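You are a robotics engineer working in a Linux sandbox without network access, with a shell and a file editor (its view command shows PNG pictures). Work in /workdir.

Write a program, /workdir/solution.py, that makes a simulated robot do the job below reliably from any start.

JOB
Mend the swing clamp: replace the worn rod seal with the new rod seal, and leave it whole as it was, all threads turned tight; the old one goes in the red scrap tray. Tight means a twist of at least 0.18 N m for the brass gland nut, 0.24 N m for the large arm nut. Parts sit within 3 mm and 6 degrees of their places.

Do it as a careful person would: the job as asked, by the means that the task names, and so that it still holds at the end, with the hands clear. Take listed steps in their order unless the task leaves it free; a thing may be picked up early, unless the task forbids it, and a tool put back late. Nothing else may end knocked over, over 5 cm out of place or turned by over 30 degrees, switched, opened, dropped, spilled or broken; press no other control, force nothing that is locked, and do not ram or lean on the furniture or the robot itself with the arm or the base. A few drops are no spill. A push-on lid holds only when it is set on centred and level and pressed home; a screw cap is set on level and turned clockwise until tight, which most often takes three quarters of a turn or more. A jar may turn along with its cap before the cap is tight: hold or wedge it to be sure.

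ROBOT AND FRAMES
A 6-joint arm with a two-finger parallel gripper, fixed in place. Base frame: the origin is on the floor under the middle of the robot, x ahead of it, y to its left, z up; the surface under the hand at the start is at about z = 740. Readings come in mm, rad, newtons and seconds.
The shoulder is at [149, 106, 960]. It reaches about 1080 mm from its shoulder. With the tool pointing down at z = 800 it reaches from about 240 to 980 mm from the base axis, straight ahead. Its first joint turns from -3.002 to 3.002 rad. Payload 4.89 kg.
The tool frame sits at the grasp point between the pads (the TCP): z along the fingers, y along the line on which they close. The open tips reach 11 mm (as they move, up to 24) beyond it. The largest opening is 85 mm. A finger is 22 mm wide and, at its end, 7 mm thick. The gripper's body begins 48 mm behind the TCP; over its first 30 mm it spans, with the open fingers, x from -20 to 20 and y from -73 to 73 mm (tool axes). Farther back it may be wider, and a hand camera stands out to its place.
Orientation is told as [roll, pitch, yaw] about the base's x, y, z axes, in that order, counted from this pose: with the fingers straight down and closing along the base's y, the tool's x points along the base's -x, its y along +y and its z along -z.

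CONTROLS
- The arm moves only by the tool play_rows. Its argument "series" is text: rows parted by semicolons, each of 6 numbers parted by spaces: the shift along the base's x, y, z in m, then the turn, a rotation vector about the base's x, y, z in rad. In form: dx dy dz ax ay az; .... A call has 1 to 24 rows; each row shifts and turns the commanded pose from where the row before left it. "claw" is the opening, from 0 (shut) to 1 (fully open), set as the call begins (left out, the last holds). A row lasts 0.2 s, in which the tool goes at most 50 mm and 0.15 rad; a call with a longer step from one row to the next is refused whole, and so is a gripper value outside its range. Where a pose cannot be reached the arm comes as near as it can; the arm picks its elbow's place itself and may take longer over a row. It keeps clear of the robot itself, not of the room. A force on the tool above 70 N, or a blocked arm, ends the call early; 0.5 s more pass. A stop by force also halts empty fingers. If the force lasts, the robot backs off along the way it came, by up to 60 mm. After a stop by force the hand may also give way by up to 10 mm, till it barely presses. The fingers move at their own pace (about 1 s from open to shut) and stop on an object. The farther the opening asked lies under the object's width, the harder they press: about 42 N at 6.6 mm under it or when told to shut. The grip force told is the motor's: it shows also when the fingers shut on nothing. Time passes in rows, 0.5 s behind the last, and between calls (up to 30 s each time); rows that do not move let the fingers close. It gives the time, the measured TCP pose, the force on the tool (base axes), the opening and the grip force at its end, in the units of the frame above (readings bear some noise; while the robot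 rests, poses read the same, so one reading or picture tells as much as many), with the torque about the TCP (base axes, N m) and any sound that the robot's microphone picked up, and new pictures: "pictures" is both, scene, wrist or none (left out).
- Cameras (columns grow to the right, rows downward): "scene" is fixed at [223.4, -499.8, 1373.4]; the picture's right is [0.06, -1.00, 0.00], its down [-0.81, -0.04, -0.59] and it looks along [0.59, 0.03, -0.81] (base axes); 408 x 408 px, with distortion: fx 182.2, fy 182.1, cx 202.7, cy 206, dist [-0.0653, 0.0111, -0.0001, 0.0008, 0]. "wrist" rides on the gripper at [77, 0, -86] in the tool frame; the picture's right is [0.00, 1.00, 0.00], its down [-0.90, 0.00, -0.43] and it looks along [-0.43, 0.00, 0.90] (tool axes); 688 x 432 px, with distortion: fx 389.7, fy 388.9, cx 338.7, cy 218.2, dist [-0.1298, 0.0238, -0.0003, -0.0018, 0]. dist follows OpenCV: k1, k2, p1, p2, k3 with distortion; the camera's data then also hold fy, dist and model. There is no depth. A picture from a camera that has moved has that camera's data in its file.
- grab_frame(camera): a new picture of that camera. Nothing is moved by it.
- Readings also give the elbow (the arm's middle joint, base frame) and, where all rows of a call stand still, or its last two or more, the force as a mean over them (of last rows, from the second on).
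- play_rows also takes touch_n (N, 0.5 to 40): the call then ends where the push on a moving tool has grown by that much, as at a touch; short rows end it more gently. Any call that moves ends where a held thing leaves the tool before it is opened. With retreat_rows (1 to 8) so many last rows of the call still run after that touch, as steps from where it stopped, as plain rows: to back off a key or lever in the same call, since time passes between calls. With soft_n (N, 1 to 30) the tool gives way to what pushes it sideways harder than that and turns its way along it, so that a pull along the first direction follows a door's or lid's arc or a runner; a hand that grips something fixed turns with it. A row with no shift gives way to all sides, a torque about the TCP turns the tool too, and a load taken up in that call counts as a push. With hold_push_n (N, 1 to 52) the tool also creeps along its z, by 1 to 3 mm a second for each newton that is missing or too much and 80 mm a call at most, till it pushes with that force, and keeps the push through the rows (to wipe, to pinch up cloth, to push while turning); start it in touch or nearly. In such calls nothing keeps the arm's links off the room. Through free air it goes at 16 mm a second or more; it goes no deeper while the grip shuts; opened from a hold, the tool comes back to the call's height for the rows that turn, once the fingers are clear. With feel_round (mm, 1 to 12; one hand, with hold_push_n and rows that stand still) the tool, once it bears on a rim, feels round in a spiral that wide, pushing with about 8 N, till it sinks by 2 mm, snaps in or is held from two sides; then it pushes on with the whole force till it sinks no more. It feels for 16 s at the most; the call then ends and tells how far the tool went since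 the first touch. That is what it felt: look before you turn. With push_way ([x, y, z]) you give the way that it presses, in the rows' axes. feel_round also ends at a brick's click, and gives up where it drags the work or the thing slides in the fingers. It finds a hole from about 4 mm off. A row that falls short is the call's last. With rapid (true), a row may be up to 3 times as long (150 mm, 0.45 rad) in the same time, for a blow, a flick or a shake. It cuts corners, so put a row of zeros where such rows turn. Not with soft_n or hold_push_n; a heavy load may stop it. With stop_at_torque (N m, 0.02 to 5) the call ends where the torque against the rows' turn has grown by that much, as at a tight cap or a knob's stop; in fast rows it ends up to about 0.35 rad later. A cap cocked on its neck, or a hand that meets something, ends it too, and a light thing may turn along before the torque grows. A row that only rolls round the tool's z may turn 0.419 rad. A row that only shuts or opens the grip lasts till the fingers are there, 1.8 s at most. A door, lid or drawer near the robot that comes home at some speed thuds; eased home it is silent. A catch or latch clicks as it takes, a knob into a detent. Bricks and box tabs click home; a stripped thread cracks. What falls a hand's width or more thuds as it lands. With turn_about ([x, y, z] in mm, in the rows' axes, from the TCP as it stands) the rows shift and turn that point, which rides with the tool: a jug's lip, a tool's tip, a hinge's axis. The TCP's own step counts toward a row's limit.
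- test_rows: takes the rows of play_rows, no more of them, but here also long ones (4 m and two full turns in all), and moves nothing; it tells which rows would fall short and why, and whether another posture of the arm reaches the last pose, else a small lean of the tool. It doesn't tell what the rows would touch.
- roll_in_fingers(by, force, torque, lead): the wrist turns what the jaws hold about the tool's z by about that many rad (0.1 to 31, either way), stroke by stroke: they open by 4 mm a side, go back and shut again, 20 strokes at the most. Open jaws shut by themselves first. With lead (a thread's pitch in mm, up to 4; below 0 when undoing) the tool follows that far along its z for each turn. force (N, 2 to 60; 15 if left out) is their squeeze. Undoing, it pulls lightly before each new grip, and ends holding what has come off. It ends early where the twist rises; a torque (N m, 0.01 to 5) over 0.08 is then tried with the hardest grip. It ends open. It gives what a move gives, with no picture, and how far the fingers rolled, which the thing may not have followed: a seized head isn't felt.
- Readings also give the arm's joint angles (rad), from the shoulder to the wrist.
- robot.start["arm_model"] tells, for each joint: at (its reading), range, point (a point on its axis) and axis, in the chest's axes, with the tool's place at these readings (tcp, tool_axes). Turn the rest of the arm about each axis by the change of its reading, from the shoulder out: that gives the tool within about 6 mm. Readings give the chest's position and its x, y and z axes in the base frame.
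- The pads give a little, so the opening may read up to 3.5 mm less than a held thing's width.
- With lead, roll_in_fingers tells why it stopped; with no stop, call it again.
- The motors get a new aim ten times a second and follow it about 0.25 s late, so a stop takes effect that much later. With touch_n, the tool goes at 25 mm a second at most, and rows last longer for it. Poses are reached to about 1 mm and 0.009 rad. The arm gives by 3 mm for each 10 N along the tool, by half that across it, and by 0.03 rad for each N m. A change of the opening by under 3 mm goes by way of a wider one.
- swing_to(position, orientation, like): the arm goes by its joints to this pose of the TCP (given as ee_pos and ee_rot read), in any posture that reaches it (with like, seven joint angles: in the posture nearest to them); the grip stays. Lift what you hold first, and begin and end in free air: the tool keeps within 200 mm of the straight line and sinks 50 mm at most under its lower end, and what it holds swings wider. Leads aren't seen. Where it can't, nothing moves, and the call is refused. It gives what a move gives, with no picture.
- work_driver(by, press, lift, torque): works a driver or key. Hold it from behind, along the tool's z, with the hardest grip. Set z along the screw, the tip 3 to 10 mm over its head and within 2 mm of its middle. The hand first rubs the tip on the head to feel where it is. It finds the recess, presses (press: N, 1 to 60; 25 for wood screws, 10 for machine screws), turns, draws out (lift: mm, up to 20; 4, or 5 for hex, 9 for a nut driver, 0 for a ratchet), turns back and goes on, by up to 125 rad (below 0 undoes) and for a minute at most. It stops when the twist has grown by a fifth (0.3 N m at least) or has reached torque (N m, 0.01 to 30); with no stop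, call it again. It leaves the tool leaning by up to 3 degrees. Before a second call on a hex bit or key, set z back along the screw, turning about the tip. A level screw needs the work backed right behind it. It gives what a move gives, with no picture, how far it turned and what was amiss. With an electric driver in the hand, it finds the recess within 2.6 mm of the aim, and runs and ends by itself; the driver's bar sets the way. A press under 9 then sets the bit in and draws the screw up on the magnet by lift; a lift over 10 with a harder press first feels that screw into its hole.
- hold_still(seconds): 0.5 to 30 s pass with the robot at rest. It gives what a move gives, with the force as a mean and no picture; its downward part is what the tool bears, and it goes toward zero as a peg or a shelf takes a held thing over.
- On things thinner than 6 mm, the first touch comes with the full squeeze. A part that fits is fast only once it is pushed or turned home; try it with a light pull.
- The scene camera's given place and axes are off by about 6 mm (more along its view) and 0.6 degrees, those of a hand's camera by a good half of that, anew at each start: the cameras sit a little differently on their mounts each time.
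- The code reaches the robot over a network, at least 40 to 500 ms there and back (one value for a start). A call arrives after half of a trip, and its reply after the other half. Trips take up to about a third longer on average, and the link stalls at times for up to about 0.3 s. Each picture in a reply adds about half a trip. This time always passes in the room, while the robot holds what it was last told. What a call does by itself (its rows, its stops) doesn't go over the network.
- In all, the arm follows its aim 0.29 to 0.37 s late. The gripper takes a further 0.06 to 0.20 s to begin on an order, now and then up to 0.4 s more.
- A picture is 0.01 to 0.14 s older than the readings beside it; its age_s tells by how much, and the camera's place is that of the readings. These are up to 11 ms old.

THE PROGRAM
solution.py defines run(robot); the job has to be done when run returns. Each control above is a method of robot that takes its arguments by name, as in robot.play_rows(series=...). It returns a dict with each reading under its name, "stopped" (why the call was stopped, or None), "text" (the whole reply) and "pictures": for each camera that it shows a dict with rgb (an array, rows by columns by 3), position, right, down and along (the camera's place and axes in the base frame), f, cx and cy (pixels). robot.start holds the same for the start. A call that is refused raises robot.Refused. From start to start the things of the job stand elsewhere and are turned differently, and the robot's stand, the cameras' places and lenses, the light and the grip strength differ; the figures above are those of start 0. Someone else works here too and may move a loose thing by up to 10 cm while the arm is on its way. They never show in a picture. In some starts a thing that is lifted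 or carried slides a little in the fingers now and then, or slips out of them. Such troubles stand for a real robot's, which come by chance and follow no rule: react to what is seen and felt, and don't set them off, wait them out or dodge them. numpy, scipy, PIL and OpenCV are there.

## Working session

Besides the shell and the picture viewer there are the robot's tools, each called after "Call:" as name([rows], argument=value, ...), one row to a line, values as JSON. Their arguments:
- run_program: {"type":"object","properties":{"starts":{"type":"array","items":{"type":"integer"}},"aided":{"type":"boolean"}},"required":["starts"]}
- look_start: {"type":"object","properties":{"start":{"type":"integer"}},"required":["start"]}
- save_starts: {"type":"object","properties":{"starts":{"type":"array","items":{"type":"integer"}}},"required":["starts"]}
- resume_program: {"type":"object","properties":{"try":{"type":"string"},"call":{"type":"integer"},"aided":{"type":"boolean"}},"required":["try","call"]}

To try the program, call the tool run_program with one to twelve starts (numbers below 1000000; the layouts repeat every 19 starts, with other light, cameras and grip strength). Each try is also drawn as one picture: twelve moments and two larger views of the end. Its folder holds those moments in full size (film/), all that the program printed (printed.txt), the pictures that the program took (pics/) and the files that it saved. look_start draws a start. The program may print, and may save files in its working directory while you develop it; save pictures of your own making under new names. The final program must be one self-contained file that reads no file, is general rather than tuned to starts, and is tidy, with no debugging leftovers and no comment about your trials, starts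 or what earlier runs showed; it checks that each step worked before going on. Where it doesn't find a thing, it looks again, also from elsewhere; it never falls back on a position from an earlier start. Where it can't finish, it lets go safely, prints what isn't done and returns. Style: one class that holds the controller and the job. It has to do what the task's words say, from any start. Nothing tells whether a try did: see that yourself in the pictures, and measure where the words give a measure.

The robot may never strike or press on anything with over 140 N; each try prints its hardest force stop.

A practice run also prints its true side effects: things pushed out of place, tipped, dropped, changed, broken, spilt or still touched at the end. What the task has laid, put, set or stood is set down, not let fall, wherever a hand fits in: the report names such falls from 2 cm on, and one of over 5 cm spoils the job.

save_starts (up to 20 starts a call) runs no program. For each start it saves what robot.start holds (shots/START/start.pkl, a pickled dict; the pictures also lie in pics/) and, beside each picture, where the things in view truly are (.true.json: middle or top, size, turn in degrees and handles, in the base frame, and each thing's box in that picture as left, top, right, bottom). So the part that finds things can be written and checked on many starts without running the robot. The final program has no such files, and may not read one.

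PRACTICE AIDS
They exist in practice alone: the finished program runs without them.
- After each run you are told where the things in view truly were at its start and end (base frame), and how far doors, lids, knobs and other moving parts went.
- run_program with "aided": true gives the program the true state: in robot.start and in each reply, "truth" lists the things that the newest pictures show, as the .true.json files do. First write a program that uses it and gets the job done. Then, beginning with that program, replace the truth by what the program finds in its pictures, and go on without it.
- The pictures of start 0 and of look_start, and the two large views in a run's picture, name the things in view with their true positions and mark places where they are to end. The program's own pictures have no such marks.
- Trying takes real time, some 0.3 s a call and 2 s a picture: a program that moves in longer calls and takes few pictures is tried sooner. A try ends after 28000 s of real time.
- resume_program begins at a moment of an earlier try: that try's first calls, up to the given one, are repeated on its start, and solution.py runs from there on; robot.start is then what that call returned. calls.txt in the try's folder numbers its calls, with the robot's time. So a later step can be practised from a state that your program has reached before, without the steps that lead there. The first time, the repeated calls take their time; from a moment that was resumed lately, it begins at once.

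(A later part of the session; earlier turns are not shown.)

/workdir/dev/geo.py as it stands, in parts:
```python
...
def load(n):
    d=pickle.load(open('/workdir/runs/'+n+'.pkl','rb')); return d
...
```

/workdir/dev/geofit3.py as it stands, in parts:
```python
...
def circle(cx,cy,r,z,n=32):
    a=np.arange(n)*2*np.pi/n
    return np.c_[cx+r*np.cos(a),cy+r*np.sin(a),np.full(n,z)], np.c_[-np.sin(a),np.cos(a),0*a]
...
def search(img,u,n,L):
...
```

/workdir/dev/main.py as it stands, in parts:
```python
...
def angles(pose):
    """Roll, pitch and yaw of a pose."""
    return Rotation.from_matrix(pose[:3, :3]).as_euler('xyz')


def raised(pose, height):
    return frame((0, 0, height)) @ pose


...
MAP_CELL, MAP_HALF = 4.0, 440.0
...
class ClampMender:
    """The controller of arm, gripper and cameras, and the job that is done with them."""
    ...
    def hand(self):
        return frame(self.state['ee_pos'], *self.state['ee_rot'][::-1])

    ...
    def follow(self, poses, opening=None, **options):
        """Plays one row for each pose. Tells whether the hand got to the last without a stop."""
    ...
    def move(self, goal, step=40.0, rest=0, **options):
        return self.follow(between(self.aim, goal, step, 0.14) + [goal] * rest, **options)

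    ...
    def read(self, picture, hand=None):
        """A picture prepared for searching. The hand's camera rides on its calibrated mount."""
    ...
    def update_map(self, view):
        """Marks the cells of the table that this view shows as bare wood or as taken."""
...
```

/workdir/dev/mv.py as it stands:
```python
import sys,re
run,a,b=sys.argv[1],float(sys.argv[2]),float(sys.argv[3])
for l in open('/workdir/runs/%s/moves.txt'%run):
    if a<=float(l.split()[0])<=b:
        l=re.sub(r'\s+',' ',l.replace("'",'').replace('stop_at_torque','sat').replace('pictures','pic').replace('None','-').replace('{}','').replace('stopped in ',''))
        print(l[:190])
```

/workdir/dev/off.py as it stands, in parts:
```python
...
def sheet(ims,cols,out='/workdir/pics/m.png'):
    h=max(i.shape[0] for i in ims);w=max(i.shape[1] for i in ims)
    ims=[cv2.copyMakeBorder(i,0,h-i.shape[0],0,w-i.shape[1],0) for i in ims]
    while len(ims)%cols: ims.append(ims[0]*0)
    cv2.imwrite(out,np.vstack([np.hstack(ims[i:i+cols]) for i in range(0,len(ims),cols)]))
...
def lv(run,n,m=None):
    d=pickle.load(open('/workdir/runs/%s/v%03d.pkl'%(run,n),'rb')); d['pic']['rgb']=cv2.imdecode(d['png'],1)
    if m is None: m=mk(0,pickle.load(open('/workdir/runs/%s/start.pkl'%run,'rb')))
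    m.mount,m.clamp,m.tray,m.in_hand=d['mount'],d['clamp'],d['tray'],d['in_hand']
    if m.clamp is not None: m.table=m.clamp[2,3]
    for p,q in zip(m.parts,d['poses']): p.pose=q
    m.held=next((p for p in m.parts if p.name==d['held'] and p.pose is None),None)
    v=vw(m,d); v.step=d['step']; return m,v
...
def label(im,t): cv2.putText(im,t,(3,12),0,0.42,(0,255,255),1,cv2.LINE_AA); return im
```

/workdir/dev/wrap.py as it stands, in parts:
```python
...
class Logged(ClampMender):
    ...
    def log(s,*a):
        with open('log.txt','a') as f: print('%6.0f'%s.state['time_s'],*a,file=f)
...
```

```bash
cd /workdir; grep -v share runs/028_start20/log.txt | awk '$1>=831' | grep -E "fit" | awk '{q=substr($6,2)+0; if(q>0.62) print}' | cut -c1-200 | awk '{k=$3; n[k]++; if(n[k]<=4) print}'
```

```text
   831   fit v33 height_on_seat PLATE q1.00 [ 790.18 -319.59  806.2 ] [0. 0. 0.] gland pla err [0.18 0.41 0.2 ] yaw -90.0 tilt 0
   837   fit v34 match_lying GLAND_NUT q0.96 [ 643.64 -357.47  739.86] [0. 0. 0.] brass gla err [-0.36  0.53 -0.14] yaw -33.0 tilt 0
   837   fit v34 match_lying GLAND_NUT q0.85 [ 679.49 -451.79  739.87] [0. 0. 0.] brass gla err [-0.51  0.21 -0.13] yaw -22.0 tilt 0
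   844   fit v35 match_lying GLAND_NUT q0.79 [ 679.5  -452.01  739.9 ] [ 0.  0. 90.] brass gla err [-0.5  -0.01 -0.1 ] yaw -22.0 tilt 0
   860   fit v36 match_lying GLAND_NUT q0.97 [ 643.85 -357.53  739.53] [0. 0. 0.] brass gla err [-0.15  0.47 -0.47] yaw -33.0 tilt 0
   860   fit v36 match_lying GLAND_NUT q0.64 [ 638.05 -365.23  747.18] [ 0.   57.87 52.39] brass gla err [-1.3  -1.2   2.96] yaw -33.0 tilt 0
   860   fit v36 match_lying GLAND_NUT q0.69 [ 646.47 -348.96  747.36] [   0.     57.87 -108.11] brass gla err [0.1  1.79 3.15] yaw -33.0 tilt 0
   860   fit v36 match_lying GLAND_NUT q0.66 [ 645.64 -348.75  747.31] [   0.     57.87 -102.88] brass gla err [-0.06  1.82  3.1 ] yaw -33.0 tilt 0
   869   fit v37 match_lying GLAND_NUT q0.88 [ 643.75 -357.38  739.56] [0. 0. 0.] brass gla err [-0.25  0.62 -0.44] yaw -33.0 tilt 0
   869   fit v37 match_lying GLAND_NUT q0.67 [ 634.95 -358.04  747.11] [ 0.   57.87  4.2 ] brass gla err [-1.45  0.52  2.9 ] yaw -33.0 tilt 0
   869   fit v37 match_lying GLAND_NUT q0.75 [ 635.32 -359.39  747.03] [ 0.   57.87 13.98] brass gla err [-1.28  0.45  2.82] yaw -33.0 tilt 0
   869   fit v37 match_lying GLAND_NUT q0.73 [ 638.   -363.87  747.08] [-0.   57.87 47.95] brass gla err [-0.9  -0.21  2.86] yaw -33.0 tilt 0
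   890   fit v40 match_lying GLAND_NUT q0.67 [ 568.   -452.84  737.89] [0. 0. 0.] brass gla err [-0.    0.16 -2.11] yaw 137.0 tilt 180
   890   fit v40 match_lying GLAND_NUT q0.75 [ 568.46 -452.71  757.99] [180.   0. 180.] brass gla err [ 0.46  0.29 -0.01] yaw 137.0 tilt 180
   901   fit v41 match_lying GLAND_NUT q0.63 [ 569.29 -454.9   758.16] [180.   0. 120.] brass gla err [ 1.29 -1.9   0.16] yaw 137.0 tilt 180
   925   fit v42 measure_hold GLAND_NUT q0.63 [ 672.23 -450.65  926.62] [-162.87   71.4   -73.15] brass gla err [ 0.41 -0.08  2.88] yaw -31.0 tilt 107
   925   fit v42 measure_hold GLAND_NUT q0.71 [ 672.42 -450.56  924.34] [-163.67   70.51  -73.99] brass gla err [ 0.61 -0.03  0.46] yaw -31.0 tilt 107
   925   fit v42 measure_hold GLAND_NUT q0.76 [ 672.24 -450.59  925.97] [-164.47   69.51  -74.85] brass gla err [ 0.44 -0.12  1.93] yaw -31.0 tilt 107
   949   fit v43 match_lying GLAND_NUT q0.96 [ 643.9  -357.37  739.7 ] [0. 0. 0.] brass gla err [-0.1   0.63 -0.3 ] yaw -33.0 tilt 0
   949   fit v43 match_lying GLAND_NUT q0.71 [ 637.04 -364.2   747.18] [-0.   57.87 42.48] brass gla err [-1.34 -1.06  2.96] yaw -33.0 tilt 0
   949   fit v43 match_lying GLAND_NUT q0.66 [ 638.68 -365.56  747.11] [-0.   57.87 56.6 ] brass gla err [-1.13 -1.19  2.9 ] yaw -33.0 tilt 0
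   949   fit v43 match_lying GLAND_NUT q0.66 [ 652.83 -355.45  747.27] [   0.     57.87 -163.83] brass gla err [1.51 0.43 3.05] yaw -33.0 tilt 0
   968   fit v46 match_lying GLAND_NUT q0.63 [ 660.31 -441.46  747.42] [-0.   57.87 -2.63] brass gla err [-2.08  3.2   1.2 ] yaw 1.0 tilt 90
   968   fit v46 match_lying GLAND_NUT q0.64 [ 678.26 -445.87  747.4 ] [ -0.    57.87 155.32] brass gla err [1.33 2.31 1.19] yaw 1.0 tilt 90
   968   fit v46 match_lying GLAND_NUT q0.64 [ 679.49 -441.4   746.44] [   0.     57.87 -176.08] brass gla err [1.88 3.08 0.23] yaw 1.0 tilt 90
   968   fit v46 match_lying GLAND_NUT q0.68 [ 658.42 -442.12  752.01] [-1.15 90.    0.  ] brass gla err [-2.58  3.07  1.01] yaw 1.0 tilt 90
   977   fit v47 match_lying GLAND_NUT q0.80 [ 670.2  -453.51  751.1 ] [-90.91  90.     0.  ] brass gla err [0.06 0.49 0.1 ] yaw 1.0 tilt 90
   996   fit v48 measure_hold GLAND_NUT q0.92 [ 738.04 -464.59  912.54] [-0.13 26.22 -0.09] brass gla err [ 1.02 -0.57 -0.38] yaw -25.0 tilt 27
   996   fit v48 measure_hold GLAND_NUT q0.95 [ 738.62 -463.91  912.28] [-0.13 26.04 -0.09] brass gla err [ 1.57  0.11 -0.63] yaw -25.0 tilt 27
   996   fit v48 measure_hold GLAND_NUT q0.94 [ 739.01 -463.96  912.1 ] [-0.13 26.5  -0.09] brass gla err [ 2.03  0.05 -0.85] yaw -25.0 tilt 27
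  1013   fit v49 match_lying GLAND_NUT q0.96 [ 736.04 -452.02  739.56] [0. 0. 0.] brass gla err [ 0.04 -0.02 -0.44] yaw -23.0 tilt 0
  1013   fit v49 match_lying GLAND_NUT q0.65 [ 737.02 -460.42  746.98] [  0.    57.87 101.79] brass gla err [-0.54 -0.95  2.77] yaw -23.0 tilt 0
  1013   fit v49 match_lying GLAND_NUT q0.63 [ 744.32 -456.2   747.22] [  0.    57.87 155.39] brass gla err [ 1.39 -1.03  3.01] yaw -23.0 tilt 0
  1013   fit v49 match_lying GLAND_NUT q0.64 [ 745.11 -452.9   747.17] [  0.    57.87 174.97] brass gla err [ 1.52 -0.24  2.95] yaw -23.0 tilt 0
  1031   fit v52 match_lying GLAND_NUT q0.94 [ 736.37 -452.22  739.29] [0. 0. 0.] brass gla err [ 0.37 -0.22 -0.71] yaw -23.0 tilt 0
  1040   fit v53 match_lying GLAND_NUT q0.78 [ 736.02 -452.39  740.23] [ 0.  0. 90.] brass gla err [ 0.02 -0.39  0.23] yaw -23.0 tilt 0
  1056   fit v54 match_lying GLAND_NUT q0.99 [ 643.65 -357.51  739.66] [0. 0. 0.] brass gla err [-0.35  0.49 -0.34] yaw -33.0 tilt 0
  1056   fit v54 match_lying GLAND_NUT q0.68 [ 646.44 -349.5   746.92] [   0.     57.87 -107.01] brass gla err [0.21 1.21 2.71] yaw -33.0 tilt 0
  1056   fit v54 match_lying GLAND_NUT q0.63 [ 636.46 -342.86  747.09] [  0.    57.87 -64.28] brass gla err [-4.24  8.27  2.87] yaw -33.0 tilt 0
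  1056   fit v54 match_lying GLAND_NUT q0.67 [ 752.13 -451.66  739.69] [0. 0. 0.] brass gla err [ 1.13  0.34 -2.31] yaw -61.0 tilt 90
  1076   fit v57 match_lying GLAND_NUT q0.64 [ 757.76 -458.45  745.9 ] [  0.    57.87 131.26] brass gla err [ 1.73 -0.72 -0.32] yaw -61.0 tilt 90
  1076   fit v57 match_lying GLAND_NUT q0.68 [ 749.68 -443.51  745.62] [ -0.    57.87 -74.03] brass gla err [ 0.77  1.16 -0.59] yaw -61.0 tilt 90
  1076   fit v57 match_lying GLAND_NUT q0.67 [ 742.45 -456.21  751.86] [-24.47  90.     0.  ] brass gla err [-0.35 -0.49  0.86] yaw -61.0 tilt 90
  1076   fit v57 match_lying GLAND_NUT q0.69 [ 743.16 -456.91  751.45] [-29.72  90.     0.  ] brass gla err [-0.02 -0.45  0.45] yaw -61.0 tilt 90
  1091   fit v58 match_lying GLAND_NUT q0.87 [ 744.59 -456.05  751.69] [-29.37  90.     0.  ] brass gla err [1.43 0.36 0.69] yaw -61.0 tilt 90
  1116   fit v59 match_lying GLAND_NUT q0.72 [ 752.86 -451.96  739.58] [0. 0. 0.] brass gla err [ 1.86  0.04 -2.42] yaw -61.0 tilt 90
  1116   fit v59 match_lying GLAND_NUT q0.74 [ 744.52 -455.72  747.57] [ 0.   57.87 32.65] brass gla err [-0.06  0.39  1.35] yaw -61.0 tilt 90
  1116   fit v59 match_lying GLAND_NUT q0.69 [ 754.11 -460.7   747.04] [  0.    57.87 107.71] brass gla err [ 0.79 -1.43  0.83] yaw -61.0 tilt 90
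  1116   fit v59 match_lying GLAND_NUT q0.69 [ 755.99 -459.27  746.83] [  0.    57.87 120.56] brass gla err [ 1.12 -0.7   0.62] yaw -61.0 tilt 90
  1135   fit v62 match_lying GLAND_NUT q0.63 [ 752.47 -451.65  740.38] [0. 0. 0.] brass gla err [ 1.47  0.35 -1.62] yaw -61.0 tilt 90
  1135   fit v62 match_lying GLAND_NUT q0.64 [ 758.7  -458.36  745.33] [  0.    57.87 135.25] brass gla err [ 2.29 -0.99 -0.88] yaw -61.0 tilt 90
  1135   fit v62 match_lying GLAND_NUT q0.71 [ 749.54 -443.73  746.22] [  0.    57.87 -74.59] brass gla err [0.56 0.92 0.  ] yaw -61.0 tilt 90
  1135   fit v62 match_lying GLAND_NUT q0.70 [ 742.46 -456.18  751.76] [-24.04  90.     0.  ] brass gla err [-0.32 -0.52  0.76] yaw -61.0 tilt 90
  1149   fit v63 match_lying GLAND_NUT q0.88 [ 744.09 -456.14  751.63] [-28.56  90.     0.  ] brass gla err [0.99 0.16 0.63] yaw -61.0 tilt 90
  1172   fit v64 match_lying GLAND_NUT q0.65 [ 752.3  -451.82  739.63] [0. 0. 0.] brass gla err [ 1.3   0.18 -2.37] yaw -61.0 tilt 90
  1172   fit v64 match_lying GLAND_NUT q0.73 [ 744.42 -455.98  747.48] [ 0.   57.87 33.11] brass gla err [-0.2   0.18  1.26] yaw -61.0 tilt 90
  1172   fit v64 match_lying GLAND_NUT q0.66 [ 754.35 -460.19  747.01] [ -0.    57.87 105.44] brass gla err [ 1.32 -0.84  0.8 ] yaw -61.0 tilt 90
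  1172   fit v64 match_lying GLAND_NUT q0.72 [ 755.55 -459.71  746.93] [  0.    57.87 115.35] brass gla err [ 1.29 -0.82  0.71] yaw -61.0 tilt 90
  1191   fit v67 match_lying GLAND_NUT q0.64 [ 752.51 -451.71  740.23] [0. 0. 0.] brass gla err [ 1.51  0.29 -1.77] yaw -61.0 tilt 90
  1191   fit v67 match_lying GLAND_NUT q0.64 [ 749.73 -443.63  746.11] [  0.    57.87 -76.43] brass gla err [ 0.52  0.96 -0.11] yaw -61.0 tilt 90
  1191   fit v67 match_lying GLAND_NUT q0.69 [ 749.5  -443.53  746.18] [ -0.    57.87 -74.39] brass gla err [ 0.55  1.13 -0.04] yaw -61.0 tilt 90
  1191   fit v67 match_lying GLAND_NUT q0.68 [ 742.3  -456.02  751.38] [-23.67  90.     0.  ] brass gla err [-0.45 -0.4   0.38] yaw -61.0 tilt 90
  1207   fit v68 match_lying GLAND_NUT q0.85 [ 744.   -456.21  751.45] [-29.28  90.     0.  ] brass gla err [0.85 0.19 0.45] yaw -61.0 tilt 90
```

```bash
cd /workdir/dev; cat show.py | head -30; python3 show.py 028_start20:36 40 57 58; grep -n "stopped\|force on the tool" ../runs/028_start20/calls.txt | tail -5; tail -30 ../runs/028_start20/calls.txt | cut -c1-250
```

```text
from off import *
# show.py run:n run:n ...  (whole pictures)
ims=[]
for a in sys.argv[1:]:
    if ':' in a: run,a=a.split(':')
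    m,v=lv(run,int(a)); ims.append(label(cv2.resize((255*(v.rgb[:,:,::-1]/255.)**.8).astype(np.uint8),None,fx=.8,fy=.8,interpolation=cv2.INTER_AREA),'%s v%s %s'%(run,a,v.step)))
sheet(ims,3)
570 1174.0 s test_rows
571 1175.7 s play_rows
572 1177.2 s play_rows
573 1178.3 s play_rows
574 1178.8 s test_rows
575 1182.1 s play_rows
576 1183.6 s play_rows
577 1184.7 s play_rows
578 1185.2 s test_rows
579 1190.2 s play_rows
580 1191.3 s play_rows
581 1193.5 s test_rows
582 1193.8 s test_rows
583 1199.5 s play_rows
584 1202.2 s play_rows
585 1204.7 s play_rows
586 1206.2 s play_rows
587 1207.3 s play_rows
588 1209.0 s play_rows
589 1210.5 s play_rows
590 1212.4 s play_rows
591 1212.7 s test_rows
592 1213.0 s test_rows
593 1218.7 s play_rows
594 1221.4 s play_rows
595 1221.7 s test_rows
596 1227.4 s play_rows
597 1228.7 s play_rows
598 1230.2 s play_rows
599 1231.7 s play_rows
```

```bash
cd /workdir/dev; cat > slips.py <<'EOF'
import sys,glob,pickle,numpy as np,re
for run in sys.argv[1:]:
    L=open('/workdir/runs/%s/log.txt'%run).read().split('\n')[:-1]
    M=open('/workdir/runs/%s/moves.txt'%run).read().split('\n')[:-1]
    for i,l in enumerate(L):
        if 'slipped' in l:
            t=float(l.split()[0]); mv=[m for m in M if float(m.split()[0])<=t][-2:]
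            print(run,l.strip()[:70]); 
            for m in mv: print('    ',re.search(r'aim \[.*?\]',m).group(0),re.search(r' w \S+',m).group(0))
            seen=set()
            for k in L[i:]:
                g=re.search(r'fit v(\d+)',k)
                if g and g.group(1) not in seen:
                    seen.add(g.group(1)); d=pickle.load(open('/workdir/runs/%s/v%03d.pkl'%(run,int(g.group(1))),'rb'))
                    print('      v',g.group(1),[(x['centre'],x['tilt']) for x in d['truth'] or [] if x['name'] in l and 'centre' in x],'clamp',d['clamp'][:2,3].round())
                    if len(seen)>=3: break
EOF
python3 slips.py 027_start8 028_start15 028_start16 028_start20
```

```text
027_start8 572 PRINT Setback: the brass gland nut slipped out of the fingers.
     aim [ 582.01 -352.17  809.82]  w 23.6
     aim [ 582.01 -352.17  782.3 ]  w 0.0
      v 20 [([586.0, -354.0, 749.0], 0), ([534.0, -281.0, 749.0], 0)] clamp [ 690. -220.]
      v 23 [([586.0, -354.0, 749.0], 0), ([534.0, -281.0, 749.0], 0)] clamp [ 690. -220.]
      v 24 [([586.0, -354.0, 749.0], 0), ([534.0, -281.0, 749.0], 0)] clamp [ 690. -220.]
027_start8 624 PRINT Setback: the brass gland nut slipped out of the fingers.
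     aim [ 585.25 -354.55  782.02]  w 22.6
     aim [ 585.25 -354.55  941.37]  w 0.2
      v 25 [([638.0, -333.0, 751.0], 90), ([534.0, -281.0, 749.0], 0)] clamp [ 690. -220.]
      v 28 [([638.0, -333.0, 751.0], 90), ([534.0, -281.0, 749.0], 0)] clamp [ 690. -220.]
      v 29 [([638.0, -333.0, 751.0], 90), ([534.0, -281.0, 749.0], 0)] clamp [ 690. -220.]
028_start15 353 PRINT Setback: the brass gland nut slipped out of the fingers.
     aim [ 740.17 -365.95  941.16]  w 23.8
     aim [ 713.9 -366.3  943.5]  w 0.0
      v 18 [([740.0, -274.0, 833.0], 0), ([740.0, -366.0, 840.0], 0)] clamp [ 740. -320.]
      v 19 [([584.0, -369.0, 924.0], 0)] clamp [ 740. -320.]
      v 20 [([740.0, -274.0, 833.0], 0), ([585.0, -366.0, 749.0], 0)] clamp [ 740. -320.]
028_start16 812 PRINT Setback: the brass gland nut slipped out of the fingers.
     aim [ 693.58 -314.21  781.68]  w 24.1
     aim [ 695.6 -314.4  940.2]  w 0.0
      v 35 [([712.0, -344.0, 749.0], 180), ([635.0, -228.0, 749.0], 0)] clamp [ 790. -170.]
      v 38 [([712.0, -344.0, 749.0], 180), ([635.0, -228.0, 749.0], 0)] clamp [ 790. -170.]
      v 39 [([712.0, -344.0, 749.0], 180), ([635.0, -228.0, 749.0], 0)] clamp [ 790. -170.]
028_start20 855 PRINT Setback: the brass gland nut slipped out of the fingers.
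     aim [ 679.5  -452.01  781.9 ]  w 22.0
     aim [ 679.5  -452.01  941.87]  w 1.5
      v 36 [([568.0, -453.0, 749.0], 180), ([644.0, -358.0, 749.0], 0)] clamp [ 790. -320.]
      v 37 [([568.0, -453.0, 749.0], 180), ([644.0, -358.0, 749.0], 0)] clamp [ 790. -320.]
      v 40 [([568.0, -453.0, 749.0], 180), ([644.0, -358.0, 749.0], 0)] clamp [ 790. -320.]
028_start20 1051 PRINT Setback: the brass gland nut slipped out of the fingers.
     aim [ 736.02 -452.39  782.23]  w 22.0
     aim [ 733.7 -453.4  940.7]  w 0.1
      v 54 [([751.0, -452.0, 751.0], 90), ([644.0, -358.0, 749.0], 0)] clamp [ 790. -320.]
      v 57 [([751.0, -452.0, 751.0], 90), ([644.0, -358.0, 749.0], 0)] clamp [ 790. -320.]
      v 58 [([751.0, -452.0, 751.0], 90), ([644.0, -358.0, 749.0], 0)] clamp [ 790. -320.]
```

View /workdir/pics/m.png

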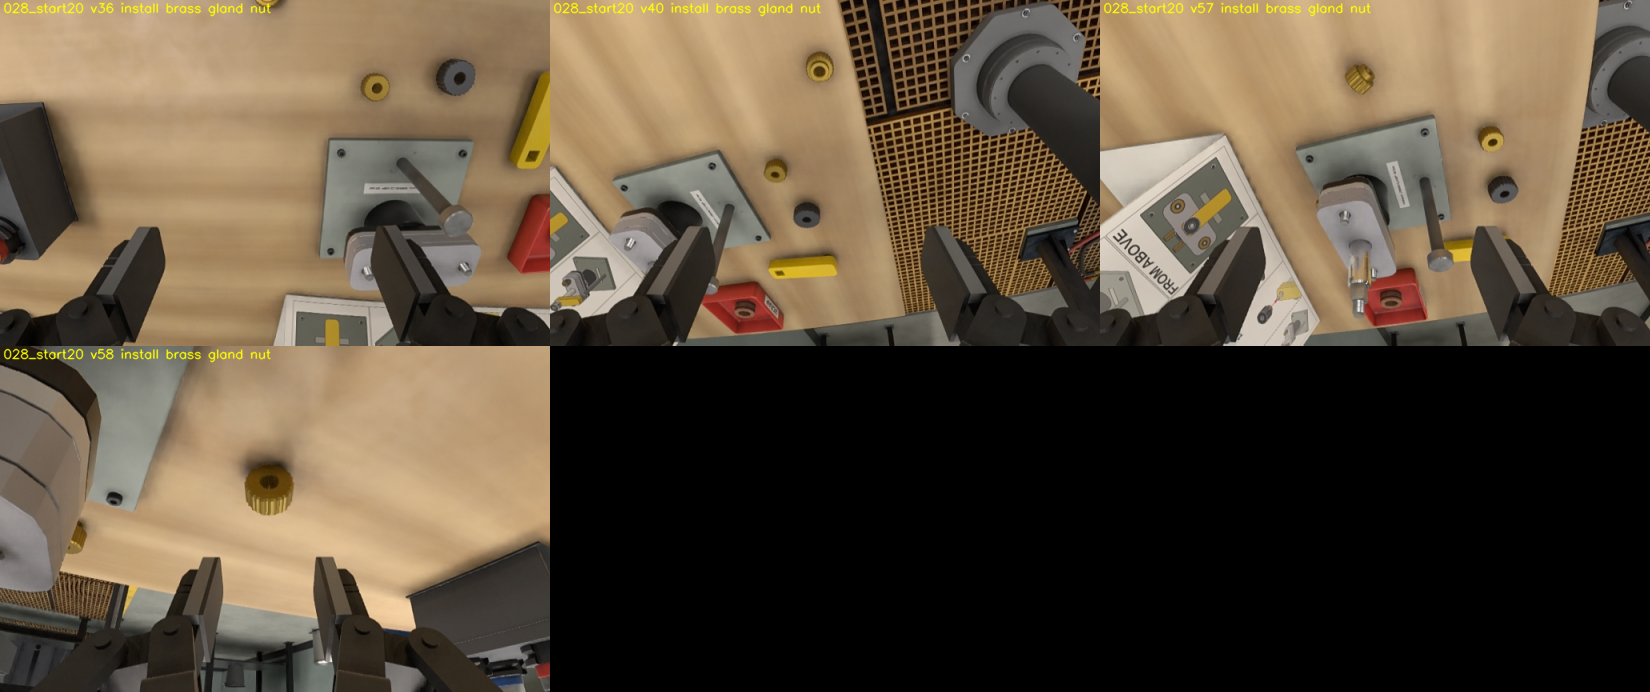

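```bash
cd /workdir/dev; cat off.py; python3 mv.py 028_start20 1150 1156 | cut -c1-220;  python3 mv.py 028_start20 1208 1213 | cut -c1-220; cat kin.py | head -60
```

```text
import sys,pickle,time; sys.path.insert(0,'/workdir/dev')
from main import *
class Fake:
    Refused=KeyError
    def __init__(s,start): s.start=start
def ld(n): return pickle.load(open('/workdir/runs/'+n+'.pkl','rb'))
def mk(s,start=None):
    return ClampMender(Fake(start or pickle.load(open(f'/workdir/shots/{s}/start.pkl','rb'))))
def vw(m,n):
    d=ld(n) if isinstance(n,str) else n; m.state=dict(m.state,ee_pos=d['ee_pos'],ee_rot=d['ee_rot'],grip_width=d['w'])
    hand=m.given_camera(d['pic'])@inv(m.nominal_mount); hand[:3,3]=d['ee_pos']; v=m.read(d['pic'],hand); v.rgb=d['pic']['rgb']; v.truth=d.get('truth'); return v
def overlay(m,v,form,pose,others=(),k=3,size=None,gain=0):
    pts,px,nr=m.visible_edges(v,form,pose,list(others))
    im=(255*(v.rgb[:,:,::-1]/255.)**.7).astype(np.uint8); im[v.clear<.5]=(im[v.clear<.5]*[1.0,.6,.6]+[50,0,0]).clip(0,255)
    c=m.project(v,place(pose,form.edges[:,:3])); lo,hi=c.min(0),c.max(0); mid=(lo+hi)/2; h=(hi-lo).max()/2+14
    if size: k=size/(2*h)
    n=int(round(2*h*k)); M=np.array([[k,0,n/2-k*mid[0]],[0,k,n/2-k*mid[1]]]); im=cv2.warpAffine(im,M,(n,n),flags=cv2.INTER_CUBIC)
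    if len(px):
        o,w=m.nearest_edges(v,px,nr,2)
        for q,oo,ww in zip(px,o,w): cv2.circle(im,tuple(np.round((M[:,:2]@q+M[:,2])*8).astype(int)),8,(255,255,0) if abs(oo)<.8 and ww>EDGE_CONTRAST else (0,0,255),-1,cv2.LINE_AA,3)
    return im
def sheet(ims,cols,out='/workdir/pics/m.png'):
    h=max(i.shape[0] for i in ims);w=max(i.shape[1] for i in ims)
    ims=[cv2.copyMakeBorder(i,0,h-i.shape[0],0,w-i.shape[1],0) for i in ims]
    while len(ims)%cols: ims.append(ims[0]*0)
    cv2.imwrite(out,np.vstack([np.hstack(ims[i:i+cols]) for i in range(0,len(ims),cols)]))
def whole(m):
    solids, edges, drums = list(BODY.solids), [BODY.edges], list(BODY.drums)
    for part in m.stack:
        x, y, z = part.seat[:3, 3]; offset = np.array([x, y, 0, 0, 0, z, z])
        solids += [solid + offset for solid in part.shape.solids]; drums += [solid + offset for solid in part.shape.drums]; edges.append(part.shape.edges + [x, y, z, 0, 0, 0])
    return shape(solids, edges, drums)
np.set_printoptions(precision=2,suppress=True,linewidth=200)
def lv(run,n,m=None):
    d=pickle.load(open('/workdir/runs/%s/v%03d.pkl'%(run,n),'rb')); d['pic']['rgb']=cv2.imdecode(d['png'],1)
    if m is None: m=mk(0,pickle.load(open('/workdir/runs/%s/start.pkl'%run,'rb')))
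    m.mount,m.clamp,m.tray,m.in_hand=d['mount'],d['clamp'],d['tray'],d['in_hand']
    if m.clamp is not None: m.table=m.clamp[2,3]
    for p,q in zip(m.parts,d['poses']): p.pose=q
    m.held=next((p for p in m.parts if p.name==d['held'] and p.pose is None),None)
    v=vw(m,d); v.step=d['step']; return m,v
def fits(run):
    f=open('/workdir/runs/%s/fits.pkl'%run,'rb'); out=[]
    while True:
        try: out.append(pickle.load(f))
        except EOFError: return out
def label(im,t): cv2.putText(im,t,(3,12),0,0.42,(0,255,255),1,cv2.LINE_AA); return im
 1151 3 - aim [ 762.09 -446.34 795.39] [ 0. -0.55 -2.64] err [ 1.81 -1.66 0.71 3.89 -3.58 -1.99] F [0.12, -0.46, -0.67] M [-0.05, -0.01, -0.01] w 40.5 g 0.1 
 1153 3 - aim [ 762.09 -446.34 795.39] [ 0. -0.55 -2.64] err [ 0.01 0.74 -0.19 -1.43 2.64 -2.95] F [0.13, 0.13, 0.25] M [0.01, 0.0, 0.01] w 40.5 g 0.1 
 1154 7 - {touch_n: 4.0} aim [ 762.09 -446.34 785.8 ] [-0. -0.55 -2.64] err [-0.19 2.04 0. 1.02 1.69 -2. ] F [0.2, -1.3, 0.9] M [0.04, -0.03, -0.03] w 40.5 g 0.0 row 5: the force on the tool
 1209 3 - aim [ 761.88 -446.18 795.2 ] [ 0. -0.55 -2.63] err [ 0.92 -1.42 1.1 0.27 8.19 0.93] F [0.17, -0.06, -0.05] M [0.03, 0.02, -0.01] w 39.7 g 0.1 
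 1210 3 - aim [ 761.88 -446.18 795.2 ] [ 0. -0.55 -2.63] err [ 0.12 -0.72 -0. -1.02 -5.16 2.64] F [0.04, -0.18, -0.25] M [0.01, -0.03, -0.01] w 39.7 g 0.1 
 1212 7 - {touch_n: 4.0} aim [ 761.88 -446.18 781.2 ] [ 0. -0.55 -2.63] err [ 0.12 -0.92 0. 2.94 -5.23 2.56] F [-0.5, -0.1, 1.5] M [0.03, -0.01, -0.02] w 39.7 g 0.0 row 6: the force on the t
import numpy as np, pickle
from scipy.spatial.transform import Rotation as Rot
from scipy.optimize import least_squares
HOME = np.diag([-1.0, 1.0, -1.0])
def load(s):
    d=pickle.load(open(f'/workdir/shots/{s}/start.pkl','rb')); return d['arm_model'], np.array(d['chest position'])
def fk(m,ch,q):
    R=np.eye(3);t=np.zeros(3)
    for a,p,ax,qq in zip(m['at'],m['point'],m['axis'],q):
        r=Rot.from_rotvec(np.array(ax)*(qq-a)).as_matrix(); p=np.array(p)
        t=t+R@(p-r@p); R=R@r
    return R@np.array(m['tcp'])+t+ch, R@np.array(m['tool_axes']).T
def ik(m,ch,p,R,q0=None):
    T=R.as_matrix()@HOME
    yaw=R.as_euler('xyz')[2]; j1=np.arctan2(p[1],p[0]-60)-0.17
    q0=np.array([j1,0.7,1.0,1.7,1.57,np.clip(j1-yaw,-3,3)])
    idx=[0,1,3,4,5,6]; rg=np.array(m['range'])[idx]
    def f(x):
        q=np.zeros(7);q[idx]=x;a,b=fk(m,ch,q); return np.r_[a-p,300*Rot.from_matrix(b@T.T).as_rotvec()]
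    r=least_squares(f,q0,bounds=(rg[:,0],rg[:,1])); return r.x,np.linalg.norm(r.fun)
if __name__=='__main__':
    m,ch=load(0)
    rpy=lambda r,p,y:Rot.from_euler('xyz',[r,p,y])
    def t(n,p,R):
        q,e=ik(m,ch,np.array(p,float),R); print(n,p,np.round(q,2),'err %.1f'%e)
    t('crash',[806,-380,950],rpy(0,.52,-1.571))
    C=np.array([890,-320,0])
    for z in (910,930,950,970): t('rod',C+[0,0,z],rpy(0,0,0))
    for z in (851,870,890,900): t('far nut',C+[0,-46,z],rpy(0,0,-1.57))
    for z in (830,925,950): t('plate',C+[0,35,z],rpy(0,0,-1.57))
    for z in (833,935,960): t('seal+y',C+[0,7,z],rpy(0,.52,1.57))
    for z in (833,935,960): t('seal-x',C+[-7,0,z],rpy(0,.52,3.1))
    for s in range(19): 
        m,ch=load(s); print(s,ch,m['point'][0],end=' | ')
```

```bash
cd /workdir; awk '$2>1089 && $2<1097' runs/028_start20/calls.txt; cat > dev/e15.py <<'EOF'

import pickle
np.set_printoptions(precision=2,suppress=True,linewidth=200)
def run(robot):
    s=ClampMender(robot)
    def rd(n=6):
        F=[];M=[]
        for _ in range(n):
            s.follow([s.aim]*2); F.append(s.state.get('mean force',s.state['wrist_force'])); M.append(s.state['moment'])
        return np.mean(F,0),np.mean(M,0)
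    F0,M0=rd()
    print(s.hand[:3,3],angles(s.hand),F0,M0)
    for i in range(12):
        s.follow([raised(s.aim,-2)]*3)
        F=np.array(s.state.get('mean force',s.state['wrist_force']))-F0
        print(s.hand[:3,3],F)
        if norm(F)>14: break
    F,M=rd(10); F=F-F0; M=(M-M0)*1000
    R=s.hand[:3,:3]; r=np.cross(F,M)/(F@F); u=F/norm(F)
    print('F',F,'M',M,'axial',M@u)
    for t in range(-100,101,10): print(t,'base',s.hand[:3,3]+r+t*u,'hand',R.T@(r+t*u))
    s.follow([s.aim],pictures='both')
    s.move(raised(s.aim,150),10)
EOF
cat dev/main.py dev/e15.py > solution.py; cp dev/main.py dev/main_v5.py
```

```text
523 1090.2 s play_rows
524 1091.3 s play_rows
525 1093.0 s play_rows
526 1094.5 s play_rows
527 1096.4 s play_rows
528 1096.7 s test_rows
```

Call:
resume_program(try="028_start20", call=526, aided=true)

```text
start 20: the program crashed; ended at 1095 s after 0 calls; force stops 0; side effects: none; picture: runs/029_start20/film.png
truly, at the start (base frame, mm): new rod seal middle [609.0, -425.0, 749.0], turned 53.0 degrees; gland plate middle [790.0, -320.0, 815.0], turned -90.0 degrees; clamp arm middle [755.0, -320.0, 871.0], turned -90.0 degrees; brass gland nut middle [790.0, -274.0, 833.0], turned -90.0 degrees; brass gland nut middle [790.0, -366.0, 833.0], turned -90.0 degrees; large arm nut middle [790.0, -320.0, 893.0], turned -90.0 degrees; scrap top [810.0, -80.0, 744.0], turned -90.0 degrees
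truly, at the end (base frame, mm): gland plate middle [790.0, -320.0, 815.0], turned -90.0 degrees; brass gland nut middle [751.0, -452.0, 751.0], turned -61.0 degrees; brass gland nut middle [644.0, -358.0, 749.0], turned -33.0 degrees; large arm nut middle [633.0, -283.0, 750.0], turned 157.0 degrees; worn rod seal middle [812.0, -78.0, 753.0], turned -90.0 degrees; scrap top [810.0, -80.0, 744.0], turned -90.0 degrees; red-ringed chuck middle [765.0, -705.0, 803.0], turned -90.0 degrees; yellow-ringed chuck middle [685.0, -705.0, 803.0], turned 0.0 degrees; leaflet middle [1028.0, -238.0, 873.0], turned -99.0 degrees; green-ringed chuck middle [765.0, -785.0, 803.0], turned -90.0 degrees; blue-ringed chuck middle [685.0, -785.0, 803.0], turned 0.0 degrees; red scrap tray middle [810.0, -80.0, 755.0], turned -90.0 degrees; collet nut middle [650.0, -875.0, 752.0], turned -90.0 degrees
Traceback (most recent call last):
  File "solution.py", line 1230, in run
    s=ClampMender(robot)
  File "solution.py", line 223, in __init__
    self.nominal_mount = inv(self.hand) @ self.given_camera(robot.start['pictures']['wrist'])
                                                            ~~~~~~~~~~~~~~~~~~~~~~~^^^^^^^^^
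KeyError: 'wrist'
```

```bash
cd /workdir; sed -i "s|    s=ClampMender(robot)|    robot.start['pictures']=pickle.load(open('/workdir/runs/028_start20/start.pkl','rb'))['pictures']; s=ClampMender(robot)|" dev/e15.py; cat dev/main.py dev/e15.py > solution.py
```

```text
(no output)
```

Call:
resume_program(try="028_start20", call=526, aided=true)

```text
start 20: the program ran to its end; ended at 1139 s after 30 calls; force stops 0; side effects: none; picture: runs/030_start20/film.png
truly, at the start (base frame, mm): new rod seal middle [609.0, -425.0, 749.0], turned 53.0 degrees; gland plate middle [790.0, -320.0, 815.0], turned -90.0 degrees; clamp arm middle [755.0, -320.0, 871.0], turned -90.0 degrees; brass gland nut middle [790.0, -274.0, 833.0], turned -90.0 degrees; brass gland nut middle [790.0, -366.0, 833.0], turned -90.0 degrees; large arm nut middle [790.0, -320.0, 893.0], turned -90.0 degrees; scrap top [810.0, -80.0, 744.0], turned -90.0 degrees
truly, at the end (base frame, mm): gland plate middle [790.0, -320.0, 815.0], turned -90.0 degrees; brass gland nut middle [751.0, -452.0, 751.0], turned -61.0 degrees; brass gland nut middle [644.0, -358.0, 749.0], turned -33.0 degrees; large arm nut middle [633.0, -283.0, 750.0], turned 157.0 degrees; worn rod seal middle [812.0, -78.0, 753.0], turned -90.0 degrees; scrap top [810.0, -80.0, 744.0], turned -90.0 degrees; red-ringed chuck middle [765.0, -705.0, 803.0], turned -90.0 degrees; yellow-ringed chuck middle [685.0, -705.0, 803.0], turned 0.0 degrees; leaflet middle [1028.0, -238.0, 873.0], turned -99.0 degrees; green-ringed chuck middle [765.0, -785.0, 803.0], turned -90.0 degrees; blue-ringed chuck middle [685.0, -785.0, 803.0], turned 0.0 degrees; red scrap tray middle [810.0, -80.0, 755.0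], turned -90.0 degrees
[ 762.2 -445.2  795.9] [ 0.01 -0.55 -2.64] [-0.06  0.1   0.02] [0. 0. 0.]
[ 762.1 -445.1  794. ] [ 0.26 -0.24 -0.27]
[ 762.  -445.   790.7] [-0.08  0.04 -0.33]
[ 761.3 -444.1  788.8] [ 0.09 -0.04  0.11]
[ 761.4 -445.6  786.6] [0.15 0.04 0.16]
[ 761.3 -445.6  784.7] [ 0.15 -0.1   0.25]
[ 761.4 -445.7  784.2] [-0.01 -0.43  0.47]
[ 760.2 -445.   782.8] [-0.7  -0.59  1.96]
[ 761.  -445.   781.8] [-1.98 -0.77  4.2 ]
[ 760.3 -444.8  780.2] [-3.23 -1.75  6.65]
[ 761.2 -445.1  779.7] [-7.14  0.32  9.57]
[ 761.  -445.4  778.3] [-6.29 -0.94 11.2 ]
[ 761.4 -445.6  777.3] [-8.52 -1.22 14.07]
F [-7.55 -2.01 13.47] M [1064.33 -424.    534.  ] axial 0.6574647355135141
-100 base [ 828.51 -357.    712.65] hand [-121.68  -42.02   -4.59]
-90 base [ 823.66 -358.29  721.3 ] hand [-113.16  -43.44    0.45]
-80 base [ 818.81 -359.59  729.95] hand [-104.64  -44.86    5.49]
-70 base [ 813.96 -360.88  738.6 ] hand [-96.12 -46.28  10.54]
-60 base [ 809.12 -362.17  747.25] hand [-87.61 -47.7   15.58]
-50 base [ 804.27 -363.47  755.9 ] hand [-79.09 -49.12  20.62]
-40 base [ 799.42 -364.76  764.55] hand [-70.57 -50.54  25.66]
-30 base [ 794.57 -366.05  773.2 ] hand [-62.05 -51.95  30.71]
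-20 base [ 789.72 -367.35  781.85] hand [-53.53 -53.37  35.75]
-10 base [ 784.87 -368.64  790.5 ] hand [-45.02 -54.79  40.79]
0 base [ 780.02 -369.93  799.15] hand [-36.5  -56.21  45.83]
10 base [ 775.17 -371.22  807.8 ] hand [-27.98 -57.63  50.88]
20 base [ 770.33 -372.52  816.45] hand [-19.46 -59.05  55.92]
30 base [ 765.48 -373.81  825.1 ] hand [-10.94 -60.47  60.96]
40 base [ 760.63 -375.1   833.75] hand [ -2.42 -61.89  66.01]
50 base [ 755.78 -376.4   842.39] hand [  6.09 -63.31  71.05]
60 base [ 750.93 -377.69  851.04] hand [ 14.61 -64.72  76.09]
70 base [ 746.08 -378.98  859.69] hand [ 23.13 -66.14  81.13]
80 base [ 741.23 -380.28  868.34] hand [ 31.65 -67.56  86.18]
90 base [ 736.38 -381.57  876.99] hand [ 40.17 -68.98  91.22]
100 base [ 731.54 -382.86  885.64] hand [ 48.68 -70.4   96.26]
```

```bash
cd /workdir/dev; cat > maps.py <<'EOF'
from off import *
import glob
def replay(run,upto):
    m=None
    for n in range(1,200):
        m,v=lv(run,n,m)
        if v.step.startswith(upto): return m,n
        if m.clamp is not None: m.update_map(v)
if __name__=='__main__':
    ims=[]
    for run in sys.argv[1:]:
        m,n=replay(run,'remove large')
        im=cv2.cvtColor(m.free*160,cv2.COLOR_GRAY2BGR)
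        count,labels,stats,_=cv2.connectedComponentsWithStats(cv2.morphologyEx(m.free,cv2.MORPH_OPEN,np.ones((5,5))))
        big=(labels==1+np.argmax(stats[1:,4])).astype(np.uint8)
        cv2.polylines(im,[cv2.convexHull(cv2.findNonZero(big))],True,(0,255,0))
        m,v=lv(run,n,m)
        for k in range(n,80):
            _,v=lv(run,k,m)
            if v.step.startswith('scrap'): break
        for p in m.parts:
            if p.pose is not None:
                c=(p.pose[:2,3]-m.clamp[:2,3]+MAP_HALF)/MAP_CELL; cv2.circle(im,(int(c[1]),int(c[0])),3,(0,0,255),-1)
        ims.append(label(cv2.resize(im[::-1,::-1],None,fx=1.8,fy=1.8),run+' %s'%m.clamp[:2,3].round()))
    sheet(ims,4)
EOF
python3 maps.py 028_start12 028_start14 028_start16 028_start20 027_start6 027_start8 027_start10 028_start18
```

```text
(no output)
```

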